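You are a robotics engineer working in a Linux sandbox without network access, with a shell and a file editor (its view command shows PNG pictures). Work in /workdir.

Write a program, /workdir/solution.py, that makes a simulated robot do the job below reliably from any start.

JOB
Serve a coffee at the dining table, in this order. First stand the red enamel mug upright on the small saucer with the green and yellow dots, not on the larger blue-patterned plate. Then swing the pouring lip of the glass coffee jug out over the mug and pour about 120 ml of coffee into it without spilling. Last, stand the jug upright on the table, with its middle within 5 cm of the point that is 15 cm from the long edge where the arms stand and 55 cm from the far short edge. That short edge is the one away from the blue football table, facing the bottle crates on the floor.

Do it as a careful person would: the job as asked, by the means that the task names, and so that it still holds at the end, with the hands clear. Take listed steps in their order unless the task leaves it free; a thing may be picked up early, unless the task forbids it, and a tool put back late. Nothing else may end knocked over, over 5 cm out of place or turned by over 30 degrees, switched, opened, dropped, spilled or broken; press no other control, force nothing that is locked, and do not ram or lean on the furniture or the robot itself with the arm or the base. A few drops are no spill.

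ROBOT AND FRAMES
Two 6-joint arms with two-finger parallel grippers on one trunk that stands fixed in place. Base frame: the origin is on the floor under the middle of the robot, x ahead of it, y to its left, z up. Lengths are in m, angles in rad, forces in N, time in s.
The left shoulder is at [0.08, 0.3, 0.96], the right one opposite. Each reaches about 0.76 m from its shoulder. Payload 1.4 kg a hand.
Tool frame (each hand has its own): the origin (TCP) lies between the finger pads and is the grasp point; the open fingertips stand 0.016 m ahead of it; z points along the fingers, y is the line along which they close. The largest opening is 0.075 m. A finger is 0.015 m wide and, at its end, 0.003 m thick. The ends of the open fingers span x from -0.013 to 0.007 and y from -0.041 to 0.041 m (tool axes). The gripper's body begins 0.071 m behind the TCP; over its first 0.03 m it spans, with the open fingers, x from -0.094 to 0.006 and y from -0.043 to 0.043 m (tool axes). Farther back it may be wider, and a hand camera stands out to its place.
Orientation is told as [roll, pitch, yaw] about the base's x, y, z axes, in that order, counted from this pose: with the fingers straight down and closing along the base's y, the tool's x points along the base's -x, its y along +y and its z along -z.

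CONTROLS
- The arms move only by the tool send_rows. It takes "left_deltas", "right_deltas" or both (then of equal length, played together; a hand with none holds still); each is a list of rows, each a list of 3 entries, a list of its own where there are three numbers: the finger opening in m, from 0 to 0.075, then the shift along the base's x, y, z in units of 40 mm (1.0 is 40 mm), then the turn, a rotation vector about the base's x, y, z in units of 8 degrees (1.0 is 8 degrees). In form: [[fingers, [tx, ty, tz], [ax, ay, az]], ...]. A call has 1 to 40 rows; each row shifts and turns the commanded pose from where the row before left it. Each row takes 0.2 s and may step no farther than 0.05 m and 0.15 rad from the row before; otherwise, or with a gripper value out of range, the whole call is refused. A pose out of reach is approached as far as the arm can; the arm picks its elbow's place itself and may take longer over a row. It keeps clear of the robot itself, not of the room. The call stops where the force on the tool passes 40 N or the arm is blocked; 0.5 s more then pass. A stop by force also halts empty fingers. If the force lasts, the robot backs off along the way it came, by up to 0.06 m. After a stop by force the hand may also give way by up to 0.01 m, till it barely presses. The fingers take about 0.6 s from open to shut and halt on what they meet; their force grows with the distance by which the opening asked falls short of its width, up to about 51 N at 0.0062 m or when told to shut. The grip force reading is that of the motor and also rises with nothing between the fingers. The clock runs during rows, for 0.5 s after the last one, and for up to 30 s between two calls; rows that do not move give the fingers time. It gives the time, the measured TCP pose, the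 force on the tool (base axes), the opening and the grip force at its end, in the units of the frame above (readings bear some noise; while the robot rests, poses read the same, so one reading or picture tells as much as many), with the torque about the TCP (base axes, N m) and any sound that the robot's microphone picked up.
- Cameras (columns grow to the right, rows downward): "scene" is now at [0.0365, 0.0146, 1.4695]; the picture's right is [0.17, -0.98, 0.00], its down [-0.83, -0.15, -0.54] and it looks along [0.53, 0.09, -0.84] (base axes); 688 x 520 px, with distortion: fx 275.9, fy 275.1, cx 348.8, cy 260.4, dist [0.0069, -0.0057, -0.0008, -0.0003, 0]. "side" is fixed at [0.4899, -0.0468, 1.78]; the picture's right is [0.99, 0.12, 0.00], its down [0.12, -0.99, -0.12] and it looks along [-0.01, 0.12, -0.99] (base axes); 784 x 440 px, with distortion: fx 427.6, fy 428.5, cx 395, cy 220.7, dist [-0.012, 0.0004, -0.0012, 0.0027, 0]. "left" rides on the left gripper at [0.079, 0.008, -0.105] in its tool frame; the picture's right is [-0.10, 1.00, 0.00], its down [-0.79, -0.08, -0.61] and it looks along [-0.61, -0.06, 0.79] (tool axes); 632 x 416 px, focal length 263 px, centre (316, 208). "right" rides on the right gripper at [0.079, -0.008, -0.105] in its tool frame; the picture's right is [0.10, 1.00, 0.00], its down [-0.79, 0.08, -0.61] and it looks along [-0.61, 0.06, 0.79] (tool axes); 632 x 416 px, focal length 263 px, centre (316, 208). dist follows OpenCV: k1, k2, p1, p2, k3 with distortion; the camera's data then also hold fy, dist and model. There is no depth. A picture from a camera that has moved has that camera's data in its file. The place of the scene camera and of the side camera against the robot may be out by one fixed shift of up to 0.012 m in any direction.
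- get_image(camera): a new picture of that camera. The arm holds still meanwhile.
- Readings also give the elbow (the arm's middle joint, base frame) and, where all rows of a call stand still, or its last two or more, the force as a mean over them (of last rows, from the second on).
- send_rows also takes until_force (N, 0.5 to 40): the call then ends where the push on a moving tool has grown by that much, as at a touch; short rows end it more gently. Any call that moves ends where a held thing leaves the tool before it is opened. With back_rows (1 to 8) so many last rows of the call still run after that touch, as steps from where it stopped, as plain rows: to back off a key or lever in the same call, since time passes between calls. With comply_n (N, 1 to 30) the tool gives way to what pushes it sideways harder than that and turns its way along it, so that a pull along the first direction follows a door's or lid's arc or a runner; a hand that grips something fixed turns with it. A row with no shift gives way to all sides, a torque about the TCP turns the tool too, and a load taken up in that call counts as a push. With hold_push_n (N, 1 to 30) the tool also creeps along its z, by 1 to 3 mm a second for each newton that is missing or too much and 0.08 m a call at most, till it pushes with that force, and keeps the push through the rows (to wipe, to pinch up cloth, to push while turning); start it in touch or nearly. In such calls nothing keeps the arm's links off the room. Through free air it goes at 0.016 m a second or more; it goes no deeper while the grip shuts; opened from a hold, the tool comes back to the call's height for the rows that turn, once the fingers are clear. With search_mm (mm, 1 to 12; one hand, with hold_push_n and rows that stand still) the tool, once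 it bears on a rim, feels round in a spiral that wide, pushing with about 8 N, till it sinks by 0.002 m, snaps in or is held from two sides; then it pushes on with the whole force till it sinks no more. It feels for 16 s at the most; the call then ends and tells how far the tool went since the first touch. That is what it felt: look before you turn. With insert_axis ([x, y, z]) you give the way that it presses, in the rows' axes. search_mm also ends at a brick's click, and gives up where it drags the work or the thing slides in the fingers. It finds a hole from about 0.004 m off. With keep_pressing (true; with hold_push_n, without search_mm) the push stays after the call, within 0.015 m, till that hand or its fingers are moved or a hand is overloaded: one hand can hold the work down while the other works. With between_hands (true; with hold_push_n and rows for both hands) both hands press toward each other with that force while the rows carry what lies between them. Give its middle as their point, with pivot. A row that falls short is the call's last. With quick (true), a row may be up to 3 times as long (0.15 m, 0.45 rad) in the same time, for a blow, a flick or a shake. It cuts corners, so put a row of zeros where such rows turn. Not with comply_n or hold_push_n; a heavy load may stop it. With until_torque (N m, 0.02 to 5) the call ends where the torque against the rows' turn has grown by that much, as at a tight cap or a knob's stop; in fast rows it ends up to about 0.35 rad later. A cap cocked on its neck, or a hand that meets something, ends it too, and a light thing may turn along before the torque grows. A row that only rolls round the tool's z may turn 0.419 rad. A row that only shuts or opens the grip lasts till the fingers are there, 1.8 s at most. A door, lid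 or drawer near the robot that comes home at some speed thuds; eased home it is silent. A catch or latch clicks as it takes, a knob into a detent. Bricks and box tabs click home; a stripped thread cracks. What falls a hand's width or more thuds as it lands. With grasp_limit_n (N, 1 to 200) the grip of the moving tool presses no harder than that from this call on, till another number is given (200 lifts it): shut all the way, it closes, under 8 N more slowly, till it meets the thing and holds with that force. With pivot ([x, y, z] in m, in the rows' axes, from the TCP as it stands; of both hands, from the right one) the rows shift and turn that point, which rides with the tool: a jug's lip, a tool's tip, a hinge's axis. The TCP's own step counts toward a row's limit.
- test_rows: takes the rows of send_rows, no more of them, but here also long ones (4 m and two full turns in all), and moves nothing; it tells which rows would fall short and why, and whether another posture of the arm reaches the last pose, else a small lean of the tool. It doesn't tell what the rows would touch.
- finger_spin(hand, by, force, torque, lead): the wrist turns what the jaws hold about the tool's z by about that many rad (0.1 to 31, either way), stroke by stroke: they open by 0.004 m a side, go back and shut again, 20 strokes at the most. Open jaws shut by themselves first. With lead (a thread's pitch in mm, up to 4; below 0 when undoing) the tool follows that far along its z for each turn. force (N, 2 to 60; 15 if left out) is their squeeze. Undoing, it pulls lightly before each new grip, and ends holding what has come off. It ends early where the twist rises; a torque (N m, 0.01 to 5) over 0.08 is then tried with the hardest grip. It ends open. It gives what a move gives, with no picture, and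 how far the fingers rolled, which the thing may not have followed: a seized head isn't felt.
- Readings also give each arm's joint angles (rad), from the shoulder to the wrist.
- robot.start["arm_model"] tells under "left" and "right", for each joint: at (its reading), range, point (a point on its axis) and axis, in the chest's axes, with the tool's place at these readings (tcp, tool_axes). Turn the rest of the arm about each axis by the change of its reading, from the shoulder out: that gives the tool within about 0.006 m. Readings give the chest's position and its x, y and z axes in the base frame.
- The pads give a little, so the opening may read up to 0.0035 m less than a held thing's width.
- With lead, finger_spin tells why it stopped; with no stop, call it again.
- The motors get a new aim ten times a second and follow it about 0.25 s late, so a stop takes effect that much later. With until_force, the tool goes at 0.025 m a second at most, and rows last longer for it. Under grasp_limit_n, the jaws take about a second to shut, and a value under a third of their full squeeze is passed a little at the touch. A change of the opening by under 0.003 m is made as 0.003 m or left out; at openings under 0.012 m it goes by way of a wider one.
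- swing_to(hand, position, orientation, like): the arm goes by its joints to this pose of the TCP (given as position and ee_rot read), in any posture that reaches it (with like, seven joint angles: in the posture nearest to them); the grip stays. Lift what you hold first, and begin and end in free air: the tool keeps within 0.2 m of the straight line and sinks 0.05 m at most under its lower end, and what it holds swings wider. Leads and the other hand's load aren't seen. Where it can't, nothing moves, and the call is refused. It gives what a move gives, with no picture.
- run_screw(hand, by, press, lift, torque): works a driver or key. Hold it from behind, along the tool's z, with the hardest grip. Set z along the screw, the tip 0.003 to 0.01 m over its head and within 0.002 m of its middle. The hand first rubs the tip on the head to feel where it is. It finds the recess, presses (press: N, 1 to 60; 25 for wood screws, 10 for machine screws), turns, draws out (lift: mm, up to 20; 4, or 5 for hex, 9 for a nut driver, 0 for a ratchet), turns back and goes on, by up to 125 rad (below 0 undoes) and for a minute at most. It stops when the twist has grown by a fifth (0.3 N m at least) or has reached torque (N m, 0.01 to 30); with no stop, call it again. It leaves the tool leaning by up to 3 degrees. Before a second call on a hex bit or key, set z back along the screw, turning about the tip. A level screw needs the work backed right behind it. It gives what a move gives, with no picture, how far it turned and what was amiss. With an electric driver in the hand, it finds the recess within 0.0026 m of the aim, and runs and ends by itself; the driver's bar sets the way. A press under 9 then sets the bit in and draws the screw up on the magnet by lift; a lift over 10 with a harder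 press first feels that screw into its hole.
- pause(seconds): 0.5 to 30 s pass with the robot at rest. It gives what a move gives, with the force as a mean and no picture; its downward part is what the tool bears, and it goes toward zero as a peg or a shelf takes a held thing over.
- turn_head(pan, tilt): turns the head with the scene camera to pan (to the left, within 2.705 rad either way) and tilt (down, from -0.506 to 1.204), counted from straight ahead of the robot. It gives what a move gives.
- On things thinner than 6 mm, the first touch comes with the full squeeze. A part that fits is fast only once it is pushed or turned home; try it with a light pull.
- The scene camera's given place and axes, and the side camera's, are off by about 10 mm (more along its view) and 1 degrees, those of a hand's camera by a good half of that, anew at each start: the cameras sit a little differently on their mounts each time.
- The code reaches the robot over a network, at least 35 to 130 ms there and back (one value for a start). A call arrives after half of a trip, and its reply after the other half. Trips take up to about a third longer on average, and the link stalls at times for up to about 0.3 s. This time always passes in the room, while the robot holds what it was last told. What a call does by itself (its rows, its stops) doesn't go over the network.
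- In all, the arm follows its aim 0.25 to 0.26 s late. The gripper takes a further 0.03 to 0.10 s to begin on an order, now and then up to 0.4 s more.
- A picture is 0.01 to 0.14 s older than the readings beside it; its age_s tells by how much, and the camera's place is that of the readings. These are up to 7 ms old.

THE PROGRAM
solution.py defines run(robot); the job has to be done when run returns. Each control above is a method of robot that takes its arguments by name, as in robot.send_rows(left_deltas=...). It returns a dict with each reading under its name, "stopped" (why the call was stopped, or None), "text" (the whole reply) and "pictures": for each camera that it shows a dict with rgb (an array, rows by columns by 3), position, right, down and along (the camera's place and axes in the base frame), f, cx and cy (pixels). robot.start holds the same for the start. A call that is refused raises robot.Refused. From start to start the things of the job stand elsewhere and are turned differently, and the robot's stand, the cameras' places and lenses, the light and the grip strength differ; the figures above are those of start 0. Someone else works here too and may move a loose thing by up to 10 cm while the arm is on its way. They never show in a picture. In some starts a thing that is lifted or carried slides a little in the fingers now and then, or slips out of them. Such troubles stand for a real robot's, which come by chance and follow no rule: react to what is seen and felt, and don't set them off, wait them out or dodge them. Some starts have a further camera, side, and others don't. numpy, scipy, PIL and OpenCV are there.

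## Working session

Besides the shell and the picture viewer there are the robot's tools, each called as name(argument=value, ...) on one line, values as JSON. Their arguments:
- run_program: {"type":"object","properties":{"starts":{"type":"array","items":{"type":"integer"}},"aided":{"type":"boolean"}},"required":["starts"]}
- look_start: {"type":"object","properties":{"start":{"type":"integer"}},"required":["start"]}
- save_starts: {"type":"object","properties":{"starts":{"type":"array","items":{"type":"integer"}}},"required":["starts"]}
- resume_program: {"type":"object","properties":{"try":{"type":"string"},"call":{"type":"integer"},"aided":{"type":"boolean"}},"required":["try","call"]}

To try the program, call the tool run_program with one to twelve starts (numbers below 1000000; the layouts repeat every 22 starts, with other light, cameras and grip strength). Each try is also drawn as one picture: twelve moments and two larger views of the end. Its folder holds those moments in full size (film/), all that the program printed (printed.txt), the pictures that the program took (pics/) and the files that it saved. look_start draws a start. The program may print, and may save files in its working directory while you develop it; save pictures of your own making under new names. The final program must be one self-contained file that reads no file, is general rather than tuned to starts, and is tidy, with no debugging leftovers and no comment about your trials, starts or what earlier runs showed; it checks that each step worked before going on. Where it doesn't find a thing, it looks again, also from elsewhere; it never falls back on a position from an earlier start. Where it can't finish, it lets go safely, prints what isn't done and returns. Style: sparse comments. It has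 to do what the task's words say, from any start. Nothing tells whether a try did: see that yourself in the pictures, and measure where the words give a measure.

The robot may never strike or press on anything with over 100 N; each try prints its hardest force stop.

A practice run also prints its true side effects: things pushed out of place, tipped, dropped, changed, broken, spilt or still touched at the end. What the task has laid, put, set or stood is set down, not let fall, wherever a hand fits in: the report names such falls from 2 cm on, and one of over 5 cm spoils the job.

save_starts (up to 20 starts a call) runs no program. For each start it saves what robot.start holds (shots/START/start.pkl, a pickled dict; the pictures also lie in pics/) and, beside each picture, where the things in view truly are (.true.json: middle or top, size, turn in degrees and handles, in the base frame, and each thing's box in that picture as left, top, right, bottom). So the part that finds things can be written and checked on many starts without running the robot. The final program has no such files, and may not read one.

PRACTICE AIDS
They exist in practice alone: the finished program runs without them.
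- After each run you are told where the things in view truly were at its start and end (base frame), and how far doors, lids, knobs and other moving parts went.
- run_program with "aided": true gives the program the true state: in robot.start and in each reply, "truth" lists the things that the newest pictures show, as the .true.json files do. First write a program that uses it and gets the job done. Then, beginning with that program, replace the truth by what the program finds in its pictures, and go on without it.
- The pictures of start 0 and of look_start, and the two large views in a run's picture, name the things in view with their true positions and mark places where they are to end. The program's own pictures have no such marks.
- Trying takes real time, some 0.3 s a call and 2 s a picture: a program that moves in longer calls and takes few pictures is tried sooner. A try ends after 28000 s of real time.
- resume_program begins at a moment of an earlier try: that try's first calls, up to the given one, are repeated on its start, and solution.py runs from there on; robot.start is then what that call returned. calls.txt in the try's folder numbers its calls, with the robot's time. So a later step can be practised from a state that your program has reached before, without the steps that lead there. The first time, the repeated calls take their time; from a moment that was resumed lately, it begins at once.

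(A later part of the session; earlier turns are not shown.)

```bash
cd /workdir && cat src/f_job.py
```

```text
# ---------------------------------------------------------------- the job

WANTED_ML = 120
ML_PER_RAD = 600
JUG_GOAL = np.r_[np.array([0.15, 0.55]) - TABLE_HALF, 0]
JUG_MIDDLE = -0.014 * X


def on_table(pose):
    return upright([*pose.p[:2], TABLE_Z], pose.yaw)


def apart(a, b):
    return norm((a.p - b.p)[..., :2])


def parked(arm):
    return as_right(arm.hand, Pose([0.21, -0.47, 0.97], pointing(-0.85, rad(84))))


def see(view, thing, outline, guess, search):
    """The thing near where it is expected, as a hand's camera sees it."""
    fit = fit_near(view, outline, guess, search)
    if fit.quality < (0.36 if search is FIRST_LOOK else 0.26) or norm(fit.pose.up - guess.up) > 0.35:
        raise Trouble(f"the {thing.name} is not where it was expected")
    return fit.pose


def dose_tilts(rest, onset, extra):
    """A short, full stream, since a trickle would run down the glass; then time for the waves to die down."""
    start = onset + rad(7)
    return np.r_[np.linspace(rest, start, 4)[1:3], np.linspace(start + extra, start, 1 + int(extra / 0.0267))[::-1],
                 np.linspace(start + extra, rest, 4)[1:], [rest] * 7]


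class Job:
    def __init__(self, robot):
        self.rig = Rig(robot)
        self.things = self.mug, self.saucer, self.jug = Mug(), Saucer(), Jug()
        self.table = self.room = self.pan = self.onset = None
        self.depths, self.poured, self.served, self.surveyed = [], 0.0, False, False
        self.setbacks = self.strokes = 0

    # ------------------------------------------------------------ looking

    def begin(self):
        """Clear the view, and find each hand's camera on the way."""
        for arm in self.rig.arms:
            if not arm.lens:
                pictures = [self.rig.picture(arm.hand)]
                arm.move(arm.aim + 0.08 * Z)
                pictures.append(self.rig.picture(arm.hand))
                arm.move(parked(arm))
                arm.calibrate([*pictures, self.rig.picture(arm.hand)])
        best = NO_FIT
        for pan in (0, -0.2, 0.2, -0.4, 0.4):
            view = self.rig.look(pan)
            stated = view.pose
            fit = find_table(view)
            if fit.quality > best.quality:
                best, self.pan, mount = fit, pan, stated.inverse @ view.pose
            if best.quality > 0.33:
                break
        if best.quality < 0.2:
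            raise Trouble("the table's edges are not to be seen")
        self.table, self.rig.head_mount = best.pose, mount

    def spot(self, view, thing):
        """The thing in a view of the whole table, or None."""
        guesses = [fit.pose for fit in candidates(view, self.table, thing)]
        recalled = [on_table(pose) for pose in (thing.pose, thing is self.saucer and self.mug.pose) if pose]
        fit = best_of([fit_near(view, thing.body, guess, FROM_ABOVE) for guess in guesses + recalled])
        if fit.quality < thing.plain and thing is self.mug and guesses:
            fit = mug_askew(view, guesses[0].p)
        if fit.quality < thing.plain:
            return None
        pose = with_handle(view, thing, fit.pose)
        return pose if thing is self.mug and pose.tilt > rad(12) else on_table(pose)

    def survey(self):
        """Park both arms and find everything anew, turning the head where something does not show."""
        if not self.table:
            self.begin()
        for arm in self.rig.arms:
            self.travel(arm, parked(arm))
        whole = self.rig.look(self.pan)
        for thing in self.things:
            for pan in (0, 0.35, -0.35, 0.7, -0.7):
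                view = self.rig.look(self.pan + pan) if pan else whole
                pose = self.spot(view, thing)
                if pose:
                    break
            else:
                raise Trouble(f"the {thing.name} is not to be seen on the table")
            thing.pose = pose
            if thing is self.jug:
                self.depths.append(coffee_in_jug(view, pose))
        if apart(self.mug.pose, self.saucer.pose) < 0.05:
            self.mug.pose += SEAT
        self.room = Room(self.rig, self.table, whole, self.things, self.room)

    # ------------------------------------------------------------ moving and gripping

    def travel(self, arm, goal, opening=OPEN):
        arm.opening = opening
        if norm(goal.p - arm.aim.p) > 0.001:
            arm.move(*(free_way(self.room, arm, goal) if self.room else [goal]))

    def take(self, arm, thing, grip, opening, widths):
        """Steer the fingers to a grip and shut them. Gives the grip that was got."""
        self.travel(arm, backed_off(thing.pose @ grip), opening)
        seen = see(arm.look(), thing, thing.outline, thing.pose, FIRST_LOOK)
        if apart(seen, thing.pose) > 0.045 + 0.01 * self.setbacks or norm(step(thing.pose, seen)[1]) > 0.4:
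            raise Trouble(f"the {thing.name} has been moved")
        for distance in (0.045, 0.018, 0):
            arm.settle(backed_off(seen @ grip, distance))
            before, seen = seen, see(arm.look(), thing, thing.outline, seen, NEXT_LOOK)
            if norm((seen @ grip).p - (before @ grip).p) > 0.011 + 0.25 * distance:
                raise Trouble(f"the {thing.name} has shifted")
        arm.grip(0)
        view = arm.look()
        seen = see(view, thing, thing.outline, seen, NEXT_LOOK)
        held = seen.inverse @ view.hand
        if not widths[0] < arm.width < widths[1] or norm(held.p - grip.p) > 0.012:
            raise Trouble(f"the grip on the {thing.name} is not sound")
        arm.twist, arm.offset = held.inverse @ Pose(R=thing.pose.R.T @ seen.R) @ held, seen.p - thing.pose.p
        return held

    def carry(self, arm, thing, held, route, land):
        """Take a thing along a route in one call, lifting it first and setting it down if it is to land."""
        tools, load = [arm.own(pose @ held) for pose in route], Load(thing.weight, held.inverse(MIDDLE))
        lifting = not arm.laden
        if lifting and min(slack(arm.hand, tool, load) for tool in tools) < -0.04:
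            raise Trouble(f"the {thing.name} cannot be carried with this grip")
        arm.load = load
        commands = arm.taking_up(4)[1:] if lifting else []
        commands += arm.course(tools, 0.08, 0.4, 33 - len(commands))
        try:
            arm.send(commands + (arm.taking_up(6)[::-1] if land else commands[-1:]))
        finally:
            if land or not arm.laden:
                thing.pose = on_table(arm.common(arm.aim) @ held.inverse)
        if land:
            self.let_go(arm)

    def let_go(self, arm):
        arm.load, arm.twist, arm.offset = NO_LOAD, Pose(), 0 * Z
        if not arm.opening:
            arm.grip(0.036)
        if arm.opening < OPEN:
            way = backed_off(arm.aim, 0.05), backed_off(arm.aim)
            arm.move(*(pose.turned(turn(relief(arm, pose, pose.p, [X, Y, Z])), pose.p) for pose in way), speed=0.1)
            arm.opening = OPEN

    def shift(self, thing, stroke, onto_saucer=False):
        """Move a thing by its rim, low over the table; should that fail, take it back."""
        if stroke.cost >= HOPELESS:
            raise Trouble(f"no hand can move the {thing.name} by its rim")
        arm, route = stroke.arm, stroke.route
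        higher = np.maximum(soft(apart(route, self.saucer.pose), 0.2, 0.14), soft(route.tilt, 0, 0.6))
        aloft = route + along(Z, LIFT + 0.029 * higher * (thing is self.mug))
        held = self.take(arm, thing, stroke.grip, 0.04, (0.002, 0.012))
        try:
            self.carry(arm, thing, held, [*aloft] + [route[-1]] * (not onto_saucer), not onto_saucer)
            if onto_saucer:
                self.seat_mug(arm, held, aloft[-1])
        finally:
            if arm.laden:
                reached = norm(arm.own(aloft @ held).p - arm.aim.p).argmin()
                self.carry(arm, thing, held, [*aloft[reached::-1], route[0]], True)

    # ------------------------------------------------------------ the mug

    def seat_mug(self, arm, held, over):
        """Lower the mug into the saucer's well while the other hand's camera sees both."""
        watcher, saucer, self.mug.pose = self.rig.other(arm), self.saucer.pose, over
        hand = arm_balls(arm.hand, arm.pose)
        busy = np.vstack([hand, arm_balls(arm.hand, backed_off(arm.pose + -0.03 * Z))])
        wanted = np.vstack([saucer(ring(0.09, 0.02, 12)), over(ring(0.05, MUG_TOP))])
        self.travel(watcher, plan_watch(self.room, watcher, saucer(MIDDLE), wanted, busy, hand[1:], rad(32))[0])
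        link, search = Pose(), FIRST_LOOK
        for attempt in range(5):
            view, felt = watcher.look(), arm.pose @ held.inverse
            mug = see(view, self.mug, self.mug.body, link @ felt, search)
            view.cover_balls(mug.place(self.mug.balls))
            saucer = see(view, self.saucer, self.saucer.body, saucer, search)
            link, search = mug @ felt.inverse, NEXT_LOOK
            shift = saucer(SEAT) - mug.p
            if norm(shift[:2]) > 0.12:
                raise Trouble("the saucer has been moved")
            goal = arm.pose.turned(between(mug.up, unit(saucer.up + 0.3 * Z)), felt.p) + shift
            if norm(shift[:2]) < 0.003 + 0.002 * attempt and shift[2] > -0.016:
                arm.nudge(goal + -0.002 * Z)
                arm.send(arm.taking_up(2)[::-1])
                return self.let_go(arm)
            if norm(shift[:2]) > 0.012:
                arm.nudge(goal + max(0.025, -shift[2]) * Z)
            arm.settle(goal + 0.009 * Z)
        raise Trouble("the mug does not come over the saucer")

    def place_mug(self):
        mug, saucer = self.mug, self.saucer
        if apart(mug.pose, saucer.pose) < 0.018 and mug.pose.tilt < 0.1:
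            return True
        turns = rad(np.arange(-105, 106, 15))
        crosswise = cos(mug.pose.yaw + turns - self.table.yaw - pi / 2) ** 2
        routes = bowed_routes(self.room, mug, saucer.pose(SEAT), turns, 0.3 * abs(turns) + crosswise, [saucer])
        stroke = plan_stroke(self.room, mug, *routes)
        if not stroke.whole:
            stroke.route.p[-1, 2] = TABLE_Z
        self.shift(mug, stroke, stroke.whole)
        return False

    # ------------------------------------------------------------ the coffee

    def jug_stroke(self, stands, costs):
        """One stroke by the rim toward the best of these poses."""
        turns = wrap(stands.yaw - self.jug.pose.yaw)
        turns, i = np.r_[turns, turns - 2 * pi * np.sign(turns)], np.tile(np.arange(len(turns)), 2)
        costs = costs[i] + 0.9 * abs(turns) + 7 * apart(stands, self.jug.pose)[i]
        best = np.argsort(costs)[:150]
        routes = bowed_routes(self.room, self.jug, stands.p[i[best]], turns[best], costs[best])
        return plan_stroke(self.room, self.jug, *routes)

    def serve(self):
        if self.served:
            return True
        if not self.place_mug():
            return False
        room, jug, rim = self.room, self.jug, self.mug.pose(MUG_TOP * Z)
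        _, arm, grip, azimuth = plan = plan_pour(room, jug, rim)
        ready = pouring(rim, azimuth, READY_TILT)
        over = ready @ tipped(-READY_TILT)
        cost = plan_carry(room, arm, jug, grip, jug.pose, over)[1] + stand_costs(room, arm, jug, grip, jug.pose)
        if cost > 4 + 2 * self.strokes:
            stands, costs = free_stands(room, jug, jug.pose.p)
            costs += sum(stand_costs(room, arm, jug, grip, stands @ upright(0 * Z, yaw)) for yaw in (-0.17, 0.17))
            costs += room.doubt(stands) + remoteness(jug, stands) + 0.7 * abs(wrap(stands.yaw - azimuth))
            stroke = self.jug_stroke(stands, costs)
            if stroke.cost < HOPELESS or cost >= HOPELESS:
                self.shift(jug, stroke)
                self.strokes += 1
                return False
        held = self.take(arm, jug, grip, 0.03, (0.012, 0.0195))
        try:
            self.carry(arm, jug, held, plan_carry(room, arm, jug, held, jug.pose, over)[0], False)
            self.pour(plan, held, ready)
        finally:
            for _ in range(3):
                if arm.laden:
                    self.put_jug(arm, held, over)
        return False

    def watch_mug(self, watcher):
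        """The watching hand's view, set right by the mug that it shows."""
        view, mug = watcher.look(), self.mug.pose
        seen = see(view, self.mug, self.mug.body, mug, FIRST_LOOK)
        view.pose = view.pose.turned(between(seen.up, Z), seen.p) + (mug.p - seen.p)
        self.poured = coffee_in_mug(view, mug)
        self.jug.weight = Jug.weight - 0.0098 * self.poured
        view.cover_balls(mug.place(self.mug.balls))
        return view

    def pour(self, plan, held, ready):
        """Pour in doses; between them the other hand's camera reads the mug and steers the lip."""
        _, arm, grip, azimuth = plan
        watcher, mug, rim = self.rig.other(arm), self.mug.pose, self.mug.pose(MUG_TOP * Z)
        self.travel(watcher, watch_pour(self.room, arm, self.jug, rim, grip, azimuth)[0])
        arm.check_hold()
        held = tipped(arm.wedged).inverse @ held
        arm.move(arm.own(ready @ held), speed=0.06, spin=0.35)
        self.onset = self.onset or rad(56.3 - 850 * (np.median(self.depths) - 0.044))
        link, misreadings, attempt, dosed = None, [0.0], 0, False
        while attempt < 7 and self.onset < rad(80):
            view, felt = self.watch_mug(watcher), arm.common(arm.pose) @ held.inverse
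            if self.poured > WANTED_ML - 8:
                self.served = True
                return
            arm.check_hold()
            if not link and apart(mug, see(view, self.saucer, self.saucer.body, mug + -SEAT, NEXT_LOOK)) > 0.03:
                raise Trouble("the mug is off the saucer")
            jug = see(view, self.jug, jug_mouth, link @ felt if link else felt, NEXT_LOOK if link else FIRST_LOOK)
            if norm((lowest_of_rim(jug) - lowest_of_rim(felt))[:2]) > 0.03 + 0.008 * self.setbacks:
                raise Trouble("the lip is not where the arm should have it")
            link = jug @ felt.inverse
            if not dosed:
                misreadings.append(jug.tilt - felt.tilt)
                tilt = felt.tilt + np.mean(misreadings) + rad(2)
            rest, extra = max(tilt, self.onset - rad(12)), min(WANTED_ML - self.poured, 75) / ML_PER_RAD
            miss = pouring(rim, azimuth, tilt)(JUG_LIP) - lowest_of_rim(jug)
            dose = tipping(arm.aim, held, azimuth, tilt, dose_tilts(tilt, self.onset, extra))
            if rest - tilt < rad(3) and norm(miss) < 0.005 + 0.001 * attempt and slack(arm.hand, dose, arm.load).min() > -0.03:
                self.dose(arm, dose)
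                self.onset, attempt, dosed = self.onset + extra, 0, True
            else:
                aim = arm.aim + miss * (1 if attempt == 0 else 0.75)
                dose = tipping(aim, held, azimuth, tilt, dose_tilts(rest, self.onset, extra))
                lip = (aim @ held.inverse)(JUG_LIP)
                swing = relief(arm, dose, lip, [Z])
                arm.move(dose[-1].turned(turn(swing), lip), speed=0.05, spin=0.2)
                tilt, azimuth, attempt = rest, azimuth + swing[2], attempt + 1
        raise Trouble("the lip does not come over the mug" if attempt else "no more coffee comes")

    def dose(self, arm, poses):
        try:
            arm.send(braced(arm.hand, poses, arm.load))
        except Trouble:
            arm.move(poses[-1])
            raise

    def put_jug(self, arm, held, over):
        """Stand the jug on its goal or as near to it as this hand can; with the mug still to fill, where it stood."""
        room, jug, watcher = self.room, self.jug, self.rig.other(arm)
        # Of a jug that has tipped in the fingers, the table rights the last few degrees.
        pitch = max(0.0, arm.wedged - rad(12))
        held, lean = tipped(pitch).inverse @ held, max(0.0, LEAN - pitch)
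        here = arm.common(arm.aim) @ held.inverse
        if norm((here(JUG_LIP) - over(JUG_LIP))[:2]) > 0.1:
            over = upright(here.p + 0.02 * Z, here.yaw)
        goal, yaw = (self.table(JUG_GOAL), over.yaw) if self.served else (jug.pose(JUG_MIDDLE), jug.pose.yaw)
        stands, costs = free_stands(room, jug, goal)
        off, stands = norm(stands.p - goal), stands @ Pose(-JUG_MIDDLE)
        costs += stand_costs(room, arm, jug, held, stands, lean) + 0.5 * abs(wrap(stands.yaw - yaw))
        costs += (off > 0.001) * (3 + 10 * off + room.doubt(stands) + remoteness(jug, stands))
        best = np.argsort(costs)[:8]
        routes, extra = zip(*(plan_carry(room, arm, jug, held, stands[i], over, lean) for i in best))
        i = np.argmin(costs[best] + extra)
        route = [*routes[i][::-1], *(stands[best[i]] + [0.008 * Z, 0 * Z])]
        try:
            arm.move(arm.aim + 0.02 * Z, arm.own(route[0] @ held), speed=0.06, spin=0.35)
            self.travel(watcher, parked(watcher))
            self.carry(arm, jug, held, route, True)
        except Trouble as trouble:
            print(trouble)
            arm.failures.append(arm.aim.up)

    def place_jug(self):
        if not self.place_mug():
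            return False
        goal = self.table(JUG_GOAL)
        if norm(self.jug.pose(JUG_MIDDLE) - goal) < 0.018:
            return True
        yaws = self.jug.pose.yaw + rad(np.arange(-60, 61, 10))
        self.shift(self.jug, self.jug_stroke(upright(goal, yaws) @ Pose(-JUG_MIDDLE), 0 * yaws))
        return False

    # ------------------------------------------------------------ the whole

    def recover(self):
        self.setbacks += 1
        for arm in self.rig.arms:
            arm.failures.append(arm.aim.up)
            try:
                self.let_go(arm)
            except Trouble as trouble:
                print(trouble)

    def see_through(self, work):
        """Look and act until the step is seen to be done."""
        self.setbacks = self.strokes = 0
        for _ in range(20):
            try:
                if not self.surveyed:
                    self.survey()
                self.surveyed = False
                self.surveyed = work()
            except Trouble as trouble:
                print(trouble)
                self.recover()
            if self.surveyed or self.setbacks > 9:
                break
        return self.surveyed


def run(robot):
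    job = Job(robot)
    steps = [(job.place_mug, "the mug is not on the saucer"), (job.serve, "the coffee is not poured"),
             (job.place_jug, "the jug is not in its place")]
    while steps and job.see_through(steps[0][0]):
        steps.pop(0)
    for _, undone in steps:
        print("Not done:", undone)
```

```bash
cd /workdir && cat src/e_plan.py src/d_rig.py
```

```text
# ---------------------------------------------------------------- planning
# An ease is 1 well within reach and clear of everything, and below 0 where a pose cannot be had.

HEAD_POLE = np.array([[0, 0, z, 0.07] for z in np.arange(0.9, 1.6, 0.1)])
TRUNK_FRONT = 0.22
HOPELESS = 50
PROGRESS = np.linspace(0, 1, 11)
STAND_OFF, LIFT = 0.085, 0.016
READY_TILT, LEAN = rad(25), rad(14)
FULCRUM = np.array([-0.056, 0, ROD_Z - ROD])


def strain(ease):
    return 9 * (1 - np.clip(ease, -1, 1)) ** 3 + HOPELESS * (ease < 0)


class Room:
    """The space left by the table, the job's things, the arms, and all else on the table that is not wood.

    What a view does not show is taken over from the room as it was before.
    """

    def __init__(self, rig, table, view, things, before):
        self.rig, self.table, self.things = rig, table, things
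        self.corner = np.r_[-TABLE_HALF - 0.1, 0]
        cells = self.corner + 0.01 * np.moveaxis(np.indices((105, 165, 30)), 0, -1)
        top, balls = table(cells[:, :, 0]), np.vstack([thing.pose.place(thing.balls) for thing in things])
        view.cover_balls(balls - [0, 0, 0, 0.01])
        stood = np.min([norm(top - thing.pose.p) for thing in things], 0) < 0.06
        self.unseen = ~view.shows(view.project(top)) & ~stood & (before.unseen if before else True)

        view.cover_balls(balls + [0, 0, 0, 0.014])
        r, g, b = tones(view, table)
        foreign = np.float32(cv2.blur(np.hypot((g - 0.55 * r - 0.45 * b) / 0.08, (r - b) / 0.22), (3, 3)) > 1)
        foreign = cv2.morphologyEx(foreign, cv2.MORPH_OPEN, np.ones((3, 3)))
        solid = (probe(view, foreign, table(cells)) > 0.5) & (abs(cells) < [*TABLE_HALF - 0.03, 0.16]).all(-1)
        solid[..., 0] = binary_opening(solid[..., 0], np.ones((2, 2))) & (top[..., 0] > TRUNK_FRONT)
        bowls = binary_opening(solid[..., 7], np.ones((9, 9)))
        solid[bowls, :8] = True
        self.solid = np.where(view.shows(view.project(table(cells))), solid, before.solid) if before else solid
        self.distances = 0.01 * distance_transform_edt(~np.logical_and.accumulate(self.solid, 2))

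    def cells(self, points):
        return np.moveaxis(self.table.inverse(points) - self.corner, -1, 0) / 0.01

    def doubt(self, stands):
        """The cost of standing a thing where the table has not been seen."""
        feet = self.cells(stands.p[..., None, :] + ring(0.045, 0, 12))[:2]
        return 14 * map_coordinates(np.float32(self.unseen), feet, order=1, mode="nearest").mean(-1)

    def clearance(self, balls, skip=(), extra=HEAD_POLE):
        clutter = map_coordinates(self.distances, self.cells(balls[..., :3]), order=1, mode="nearest") - balls[..., 3]
        known = [thing.pose.place(thing.balls) for thing in self.things if thing not in skip]
        return np.minimum(clutter.min(-1), gap(balls, np.vstack([*known, extra])))

    def arm_clearance(self, arm, poses, skip=()):
        balls, other = arm_balls(arm.hand, poses), self.rig.other(arm)
        local = self.table.inverse(balls[..., :3])
        outside = np.concatenate([abs(local[..., :2]) - TABLE_HALF, local[..., 2:]], -1).clip(0)
        robot = np.vstack([HEAD_POLE, arm_balls(other.hand, other.pose)])
        return np.minimum((norm(outside) - balls[..., 3]).min(-1), self.clearance(balls, skip, robot))

    def ease(self, arm, poses, skip=(), load=NO_LOAD):
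        reach = slack(arm.hand, arm.own(poses), load)
        return np.minimum(reach / 0.2, self.arm_clearance(arm, poses, skip) / 0.03).clip(max=1) * arm.trust(poses)

    def elbow_room(self, thing, poses, skip=()):
        """How far a thing stays from all others and from the table's edges."""
        inside = (TABLE_HALF - abs(self.table.inverse(poses.p)[..., :2])).min(-1) - 0.04
        return np.minimum(self.clearance(poses.place(thing.balls), (thing, *skip)), inside)

    def squeeze(self, thing, routes, skip=()):
        """The cost of routes that pass nearer to something than they begin and end."""
        room = self.elbow_room(thing, routes, skip)
        wanted = np.minimum(np.minimum(room[..., :1], room[..., -1:]), 0.03)
        return 150 * (wanted - room).clip(0).max(-1)


def backed_off(grip, distance=STAND_OFF):
    """On the way to a grip, along the middle line of the wedge-shaped fingers."""
    return grip @ Pose([-min(0.36 * distance, 0.018), 0, -distance])


def relief(arm, poses, pivot, axes):
    """The least turn about a pivot, round one of these axes, that keeps all the poses off the arm's limits."""
    twists = np.multiply.outer(rad(np.arange(-15, 16)), axes).reshape(-1, 3)
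    reach = slack(arm.hand, poses.turned(turn(twists)[:, None], pivot), arm.load).min(1)
    return twists[np.argmax(reach.clip(max=0.06) - 0.05 * norm(twists))]


def free_way(room, arm, goal):
    """Poses along a swing of the joints, bent as little as keeps the arm clear."""
    first, last = (joints_for(arm.hand, pose)[0] for pose in (arm.aim, goal))
    t = np.linspace(0, 1, 21)[:, None]
    bends = np.stack(combinations((0, -0.25, -0.5, 0.25), (0, -0.12, -0.25, -0.5, -0.8), (0, -0.2, 0.3, 0.6),
                                  (0, 0.4), [0], [0]), 1)
    angles = first + t * (last - first) + sin(pi * t) * bends[:, None]
    poses = chain(arm.hand, angles)[0]
    clear = room.arm_clearance(arm, poses)
    gone = np.pad(norm(np.diff(poses.p, axis=1)).cumsum(1), ((0, 0), (1, 0)))
    wanted = np.minimum(np.minimum(clear[:, :1] + 0.3 * gone, clear[:, -1:] + 0.3 * (gone[:, -1:] - gone)), 0.05)
    limits = np.minimum(angles - np.maximum(JOINT_LOW, [-3, -3, 0.35, -3, -3, -3]), JOINT_HIGH - angles).min(-1)
    cost = 100 * (wanted - clear).clip(0).max(1) + norm(bends) + HOPELESS * (limits[:, 1:-1].min(1) < 0)
    return [*poses[cost.argmin(), 1:-1], goal]


def routes_from(start, places, turns, bows):
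    """Routes of a thing, each bowed out of the straight line. One that is askew is righted in their first half."""
    askew = turn_vector(between(Z, start.up))
    start = start.turned(turn(-askew), start(MIDDLE))
    line_to = start.p + PROGRESS[:, None] * (places - start.p)[..., None, :]
    routes = upright(line_to + sin(pi * PROGRESS)[:, None] * bows[:, None], start.yaw + np.outer(turns, PROGRESS))
    return routes.turned(turn(askew, soft(PROGRESS, 0.5, 0)), routes(MIDDLE))


def bowed_routes(room, thing, places, turns, costs, skip=()):
    """The cheapest routes of a thing to any of these places and turns."""
    i, bow = combinations(np.arange(len(turns)), (0, -0.04, -0.08, 0.04))
    routes = routes_from(thing.pose, (places + 0 * level(turns))[i], turns[i], along(room.table.R[:, 0], bow))
    costs = costs[i] + 8 * abs(bow) + room.squeeze(thing, routes + LIFT * Z, skip)
    best = np.argsort(costs)[:24]
    return routes[best], costs[best]


Stroke = namedtuple("Stroke", "cost arm grip route whole")


def remoteness(thing, stands):
    """The cost of having to take a thing up by its rim at these poses."""
    rims = stands.p + thing.pinch[1] * Z
    reach = np.max([slack(hand, Pose(rims, pointing(bearing(hand, rims), rad(42)))) for hand in SIDE], 0)
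    return 4 * soft(reach, 0.4, -0.2) ** 2


def plan_stroke(room, thing, routes, costs):
    """The pinch on the rim that takes a thing farthest along one of its routes."""
    side, dip, angle = combinations((-1, 1), rad([34, 42, 50, 58, 68]), rad(np.arange(0, 360, 10)))
    grips = Pose(thing.pinch[0] * level(angle + side * pi / 2) + thing.pinch[1] * Z,
                 turn(level(angle), side * thing.lean) @ pointing(angle, dip))
    short = 1.5 + 5 * (1 - PROGRESS) + room.doubt(routes) + remoteness(thing, routes)
    short += HOPELESS * ((room.elbow_room(thing, routes) < 0.015) | (routes.tilt > 0.1))
    short[:, 0], short[:, -1] = HOPELESS, 0
    strokes, awkward = [], 3 * (dip - rad(54)) ** 2 + 5 * (dip < rad(40))
    for arm in room.rig.arms:
        tools = thing.pose @ grips
        first = np.min([room.ease(arm, tools, [thing]), room.ease(arm, backed_off(tools), [thing]),
                        gap(grips.place(HAND_BALLS), thing.balls[2:]) / 0.012], 0)
        fit = np.argsort(strain(first) + awkward)[:80]
        held = grips[fit][:, None]
        ease = room.ease(arm, (routes + LIFT * Z)[:, None] @ held, [thing], Load(thing.weight, held.inverse(MIDDLE)))
        ease = np.minimum(np.minimum.accumulate(ease, -1), first[fit, None])
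        cost = (costs[:, None] + short)[:, None] + strain(ease) + awkward[fit, None]
        route, grip, end = np.unravel_index(cost.argmin(), cost.shape)
        strokes.append(Stroke(cost.min(), arm, held[grip, 0], routes[route, :end + 1], PROGRESS[end] == 1))
    return min(strokes, key=lambda stroke: stroke.cost)


def plan_watch(room, arm, target, wanted, busy, blockers, lowest, facing=None):
    """A pose from which this hand's camera sees the wanted points, clear of the busy balls; and its cost."""
    yaw, elevation, distance, aside, roll = combinations(
        bearing(arm.hand, target) + rad(np.arange(-90, 91, 10)), lowest + rad([0, 6, 12]), (0.25, 0.3, 0.35, 0.41),
        (-0.45, 0, 0.45), rad([-75, -50, -25, 0, 25, 50, 75]))
    sight = Pose(target, pointing(yaw, elevation, roll)).back(distance)
    poses = sight @ Pose(R=turn(X, aside) @ turn(Y, rad(15))) @ Pose(-arm.mount.p)
    cost = 5 * (distance - 0.25) + 0.6 * abs(aside) + 0.3 * abs(roll) + (elevation - lowest)
    if facing is not None:
        cost += 4 * (abs(wrap(yaw - facing)) - rad(55)).clip(0) ** 2 + HOPELESS * (abs(wrap(yaw - facing)) > rad(95))
    cost += strain(np.minimum(slack(arm.hand, poses) / 0.15, room.clearance(arm_balls(arm.hand, poses)) / 0.04))
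    keep = np.argsort(cost)[:800]
    poses, sight, cost = poses[keep], sight[keep], cost[keep]
    cost += strain((gap(arm_balls(arm.hand, poses), busy) - 0.055) / 0.07) + strain(arm.trust(poses))
    cost += 6 * (1 - arm.lens.shows(arm.lens.project(poses.inverse[:, None](wanted))).mean(1))
    cost += 60 * (-gap(sight.place(np.outer(np.arange(0.03, 0.2, 0.03), [0, 0, 1, 0.15])), blockers)).clip(0)
    return poses[cost.argmin()], cost.min()


def handle_grip(hand, dip):
    """Fingers above and below the whole of the handle's top bar, from the side that faces the robot."""
    axes = turn(X, dip) @ pointing(-pi / 2, 0, -pi / 2) @ turn(Y, rad(-27))
    return as_right(hand, Pose([-0.0845, 0, ROD_Z], axes).back(-0.024))


def tipped(angle):
    """The jug tipped forward over the lower finger."""
    return Pose().turned(turn(Y, angle), FULCRUM)


def pouring(rim, azimuth, tilt):
    """The jug's pose with its lip over the mug, as low as its belly allows."""
    height = np.interp(tilt, rad([25, 40, 48, 55, 65, 75]), [0.125, 0.078, 0.063, 0.055, 0.046, 0.041])
    return Pose(rim + along(Z, height) - 0.008 * level(azimuth), turn(Z, azimuth) @ turn(Y, tilt)) @ Pose(-JUG_LIP)


def tipping(tool, held, azimuth, now, tilts):
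    """Tool poses that tip the jug about its lip, which sinks as the belly rises."""
    lip = (tool @ held.inverse)(JUG_LIP)
    drop = pouring(lip, azimuth, tilts)(JUG_LIP) - pouring(lip, azimuth, now)(JUG_LIP)
    return tool.turned(turn(level(azimuth + pi / 2), tilts - now), lip) + drop


def pour_poses(rim, azimuth):
    """The jug's poses from its arrival to the steepest tilt."""
    jugs = pouring(rim, azimuth, np.r_[READY_TILT, READY_TILT, rad([43, 55, 68, 78])])
    return jugs @ tipped(np.r_[-READY_TILT - LEAN, np.zeros(5)])


def lowest_of_rim(jug):
    return jug(JUG_LIP * Z) + JUG_LIP[0] * unit(jug.up[2] * jug.up - Z)


def pour_costs(room, arm, jug, rim, grip, azimuths):
    """The arm stalls where it has to rest with too much sag, so that counts as well."""
    tools = pour_poses(rim, azimuths[:, None]) @ grip
    load = Load(jug.weight, grip.inverse(MIDDLE))
    sag = norm(braced(arm.hand, tools, load).p - tools.p)[:, :4].max(1)
    return strain(np.minimum(room.ease(arm, tools, [jug], load).min(1), (0.073 - sag) / 0.014))


def watch_pour(room, arm, jug, rim, grip, azimuth):
    jugs = pour_poses(rim, azimuth)
    hands = arm_balls(arm.hand, jugs @ grip)
    busy = np.concatenate([hands, jugs.place(jug.balls)], 1).reshape(-1, 4)
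    wanted = np.vstack([rim + ring(0.05, 0, 12), jugs[2](ring(0.05, 0.094)), jugs[2](ring(0.05, 0.02))])
    return plan_watch(room, room.rig.other(arm), rim, wanted, busy, hands[2], rad(47), azimuth + pi)


Pour = namedtuple("Pour", "cost arm grip azimuth")


def plan_pour(room, jug, rim):
    """Which hand pours, with which grip and toward where, so that the other can watch."""
    options = []
    for arm in room.rig.arms:
        azimuths = -SIDE[arm.hand] * rad(np.arange(0, 150, 3))
        for dip in rad([0, 8, 16]):
            grip = handle_grip(arm.hand, dip)
            costs = pour_costs(room, arm, jug, rim, grip, azimuths) + 3.5 * (arm.hand == "left") - dip
            options += [Pour(cost, arm, grip, azimuth) for cost, azimuth in zip(costs, azimuths) if cost < HOPELESS]
    best = Pour(HOPELESS, None, None, None)
    for option in sorted(options, key=lambda option: option.cost)[:32]:
        if option.cost + 1 < best.cost:
            cost = option.cost + watch_pour(room, option.arm, jug, rim, option.grip, option.azimuth)[1]
            best = option._replace(cost=cost) if cost < best.cost else best
    if not best.arm:
        raise Trouble("neither hand can pour where the mug stands")
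    return best


def stand_costs(room, arm, jug, grip, stands, lean=LEAN):
    """The cost of taking the jug up, or setting it down, by its handle at these poses."""
    tools, load = stands @ grip, Load(jug.weight, grip.inverse(MIDDLE))
    return strain(np.min([room.ease(arm, backed_off(tools), [jug]), room.ease(arm, tools, [jug], load),
                          room.ease(arm, stands @ tipped(-lean) @ grip + 0.06 * Z, [jug], load)], 0))


def free_stands(room, jug, place):
    """Poses for the jug at and around a place, and how cramped each one is."""
    x, y, yaw = combinations(np.arange(-4, 5) * 0.03, np.arange(-8, 9) * 0.04, rad(np.arange(-180, 180, 10)))
    stands = upright(place + np.c_[x, y, 0 * x] @ room.table.R.T, yaw)
    spare = room.elbow_room(jug, stands)
    return stands[spare > 0.005], 60 * (0.035 - spare[spare > 0.005]).clip(0)


def plan_carry(room, arm, jug, grip, stand, over, lean=LEAN):
    """The jug's poses from just above its stand to over the mug, and their cost.

    It leans back on the way, so that it stays on the fingers and keeps its coffee should the grip give.
    """
    rise, bow, hop = combinations((0.04, 0.08, 0.12), (0, -0.05, 0.05), (0, 0.04))
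    bows = along(room.table.R[:, 0], bow) + along(Z, hop)
    routes = routes_from(stand, over.p, wrap(over.yaw - stand.yaw) + 0 * bow, bows)
    routes = (routes + along(Z, np.outer(rise, 1 - PROGRESS))) @ tipped(-lean)
    ease = room.ease(arm, routes @ grip, [jug], Load(jug.weight, grip.inverse(MIDDLE))).min(1)
    cost = strain(ease) + room.squeeze(jug, routes) + 6 * (rise + abs(bow) + hop)
    return [stand @ tipped(-lean) + 0.03 * Z, *routes[cost.argmin()]], cost.min()

# ---------------------------------------------------------------- the robot

def step(a, b):
    return b.p - a.p, turn_vector(b.R @ a.R.T)


def stepped(pose, shift, twist):
    return Pose(pose.p + shift, turn(twist) @ pose.R)


def eased(knots, speed, spin, most):
    """Poses 0.2 s apart along straight legs, easing in and out; speed in m/s, spin in rad/s."""
    legs = [step(a, b) for a, b in zip(knots, knots[1:])]
    times = np.cumsum([0] + [max(norm(shift) / speed, norm(twist) / spin, 1e-3) for shift, twist in legs])
    ramp = min(3, int(times[-1] / 0.4))
    count = min(int(np.ceil(times[-1] / 0.2)) + ramp, most)
    pace = np.minimum(np.minimum(np.arange(1, count + 1), np.arange(count, 0, -1)), ramp + 1)
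    path = []
    for t in times[-1] * np.cumsum(pace) / pace.sum():
        i = min(np.searchsorted(times, t), len(legs)) - 1
        part = (t - times[i]) / (times[i + 1] - times[i])
        path.append(stepped(knots[i], part * legs[i][0], part * legs[i][1]))
    return path


class Arm:
    """One arm. It keeps track of the commanded pose, which leads the measured one under a load."""

    def __init__(self, rig, hand):
        self.rig, self.hand = rig, hand
        self.opening, self.gripped, self.load = OPEN, OPEN, NO_LOAD
        self.command = self.aim = self.pose
        self.twist, self.offset = Pose(), 0 * Z
        self.mount, self.lens, self.failures = camera_mount(hand), None, []

    @property
    def pose(self):
        rolled = Rotation.from_euler("xyz", self.rig.state[self.hand + "_ee_rot"]).as_matrix()
        return Pose(self.rig.state[self.hand + "_position"], rolled @ FINGERS_DOWN)

    @property
    def width(self):
        return self.rig.state[self.hand + "_width"]

    @property
    def wedged(self):
        """The angle by which a handle has tipped between the fingers, from how far it has pushed them apart."""
        return 50 * max(0.0, self.width - self.gripped)

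    @property
    def laden(self):
        return self.load.weight > 0 and self.width > 0.001

    def own(self, poses):
        """Tool poses from the head's view of the table, as this arm found things to lie when it gripped."""
        return poses @ self.twist + self.offset

    def common(self, pose):
        """The reverse of `own`."""
        return (pose + -self.offset) @ self.twist.inverse

    def check_hold(self):
        if abs(self.width - self.gripped) > 0.0035:
            raise Trouble(f"the load has slipped in the {self.hand} hand")

    def trust(self, poses):
        """Less than 1 where the fingers would point as they did when something went wrong."""
        return np.prod([1 - 0.5 * soft(norm(poses.up - way), 0.5, 0.1) for way in self.failures], 0)

    def send(self, commands):
        """Play commanded poses, one a row."""
        rows = []
        for command in commands:
            shift, twist = step(self.command, command)
            parts = int(max(norm(shift) / 0.049, norm(twist) / 0.148)) + 1
            rows += [[self.opening, (shift / parts / 0.04).tolist(), (twist / parts / rad(8)).tolist()]] * parts
            self.command = command
        for i in range(0, len(rows), 40):
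            reply = self.rig.call("send_rows", **{self.hand + "_deltas": rows[i:i + 40]})
            if reply["stopped"]:
                self.command = self.aim = self.pose
                raise Trouble(f"the {self.hand} arm stopped: {reply['stopped']}")
            if any("out of reach" in key for key in reply):
                self.aim = self.pose
                self.command = braced(self.hand, self.aim, self.load)
                if self.laden:
                    raise Trouble(f"the {self.hand} arm fell short with its load")
                return

    def course(self, poses, speed, spin, most=80):
        path = eased([self.aim, *poses], speed, spin, most)
        self.aim = path[-1]
        return [braced(self.hand, pose, self.load) for pose in path]

    def taking_up(self, rows):
        """Commands that keep the tool in place while its load grows from nothing."""
        weights = np.linspace(0, self.load.weight, rows + 1)
        return [braced(self.hand, self.aim, Load(weight, self.load.middle)) for weight in weights]

    def move(self, *poses, speed=0.22, spin=0.7):
        commands = self.course(poses, speed, spin)
        self.send(commands + commands[-1:])

    def nudge(self, pose):
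        """Move by what the measured pose lacks of `pose`."""
        self.move(stepped(self.aim, *step(self.pose, pose)), speed=0.05, spin=0.25)

    def settle(self, pose, within=0.0015):
        """Work off what friction leaves of a move."""
        for _ in range(3):
            shift, twist = step(self.pose, pose)
            if norm(shift) > within or norm(twist) > 8 * within:
                self.nudge(pose)

    def grip(self, opening):
        self.opening = opening
        self.send([self.command] * 4)
        self.gripped = self.width

    def calibrate(self, pictures):
        """Find the camera on the hand, and what it can see past the open fingers."""
        fit = fit_mount(self.hand, pictures)
        if fit.quality > 0.3:
            self.mount = fit.pose
        self.lens = View(pictures[-1])
        self.lens.pose = self.mount
        for solid in hand_solids(OPEN):
            self.lens.cover(solid)

    def look(self):
        view = View(self.rig.picture(self.hand))
        view.hand = view.pose @ camera_mount(self.hand).inverse
        view.pose = view.hand @ self.mount
        for solid in hand_solids(self.width):
            view.cover(view.hand(solid))
        return view


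class Rig:
    def __init__(self, robot):
        self.robot, self.state = robot, dict(robot.start)
        self.arms = [Arm(self, hand) for hand in SIDE]
        self.head_mount = Pose()

    def other(self, arm):
        return self.arms[arm is self.arms[0]]

    def call(self, control, **arguments):
        try:
            reply = getattr(self.robot, control)(**arguments)
        except self.robot.Refused as refusal:
            raise Trouble(f"{control} was refused: {refusal}") from refusal
        self.state.update(reply)
        return reply

    def picture(self, camera):
        return self.robot.get_image(camera=camera)["pictures"][camera]

    def look(self, pan, tilt=0.85):
        if norm(np.subtract(self.state["head pan, tilt"], [pan, tilt])) > 0.02:
            self.call("turn_head", pan=float(pan), tilt=tilt)
        view = View(self.picture("scene"))
        view.pose = view.pose @ self.head_mount
        for arm in self.arms:
            view.cover_balls(arm_balls(arm.hand, arm.pose) + [0, 0, 0, 0.015])
        return view
```

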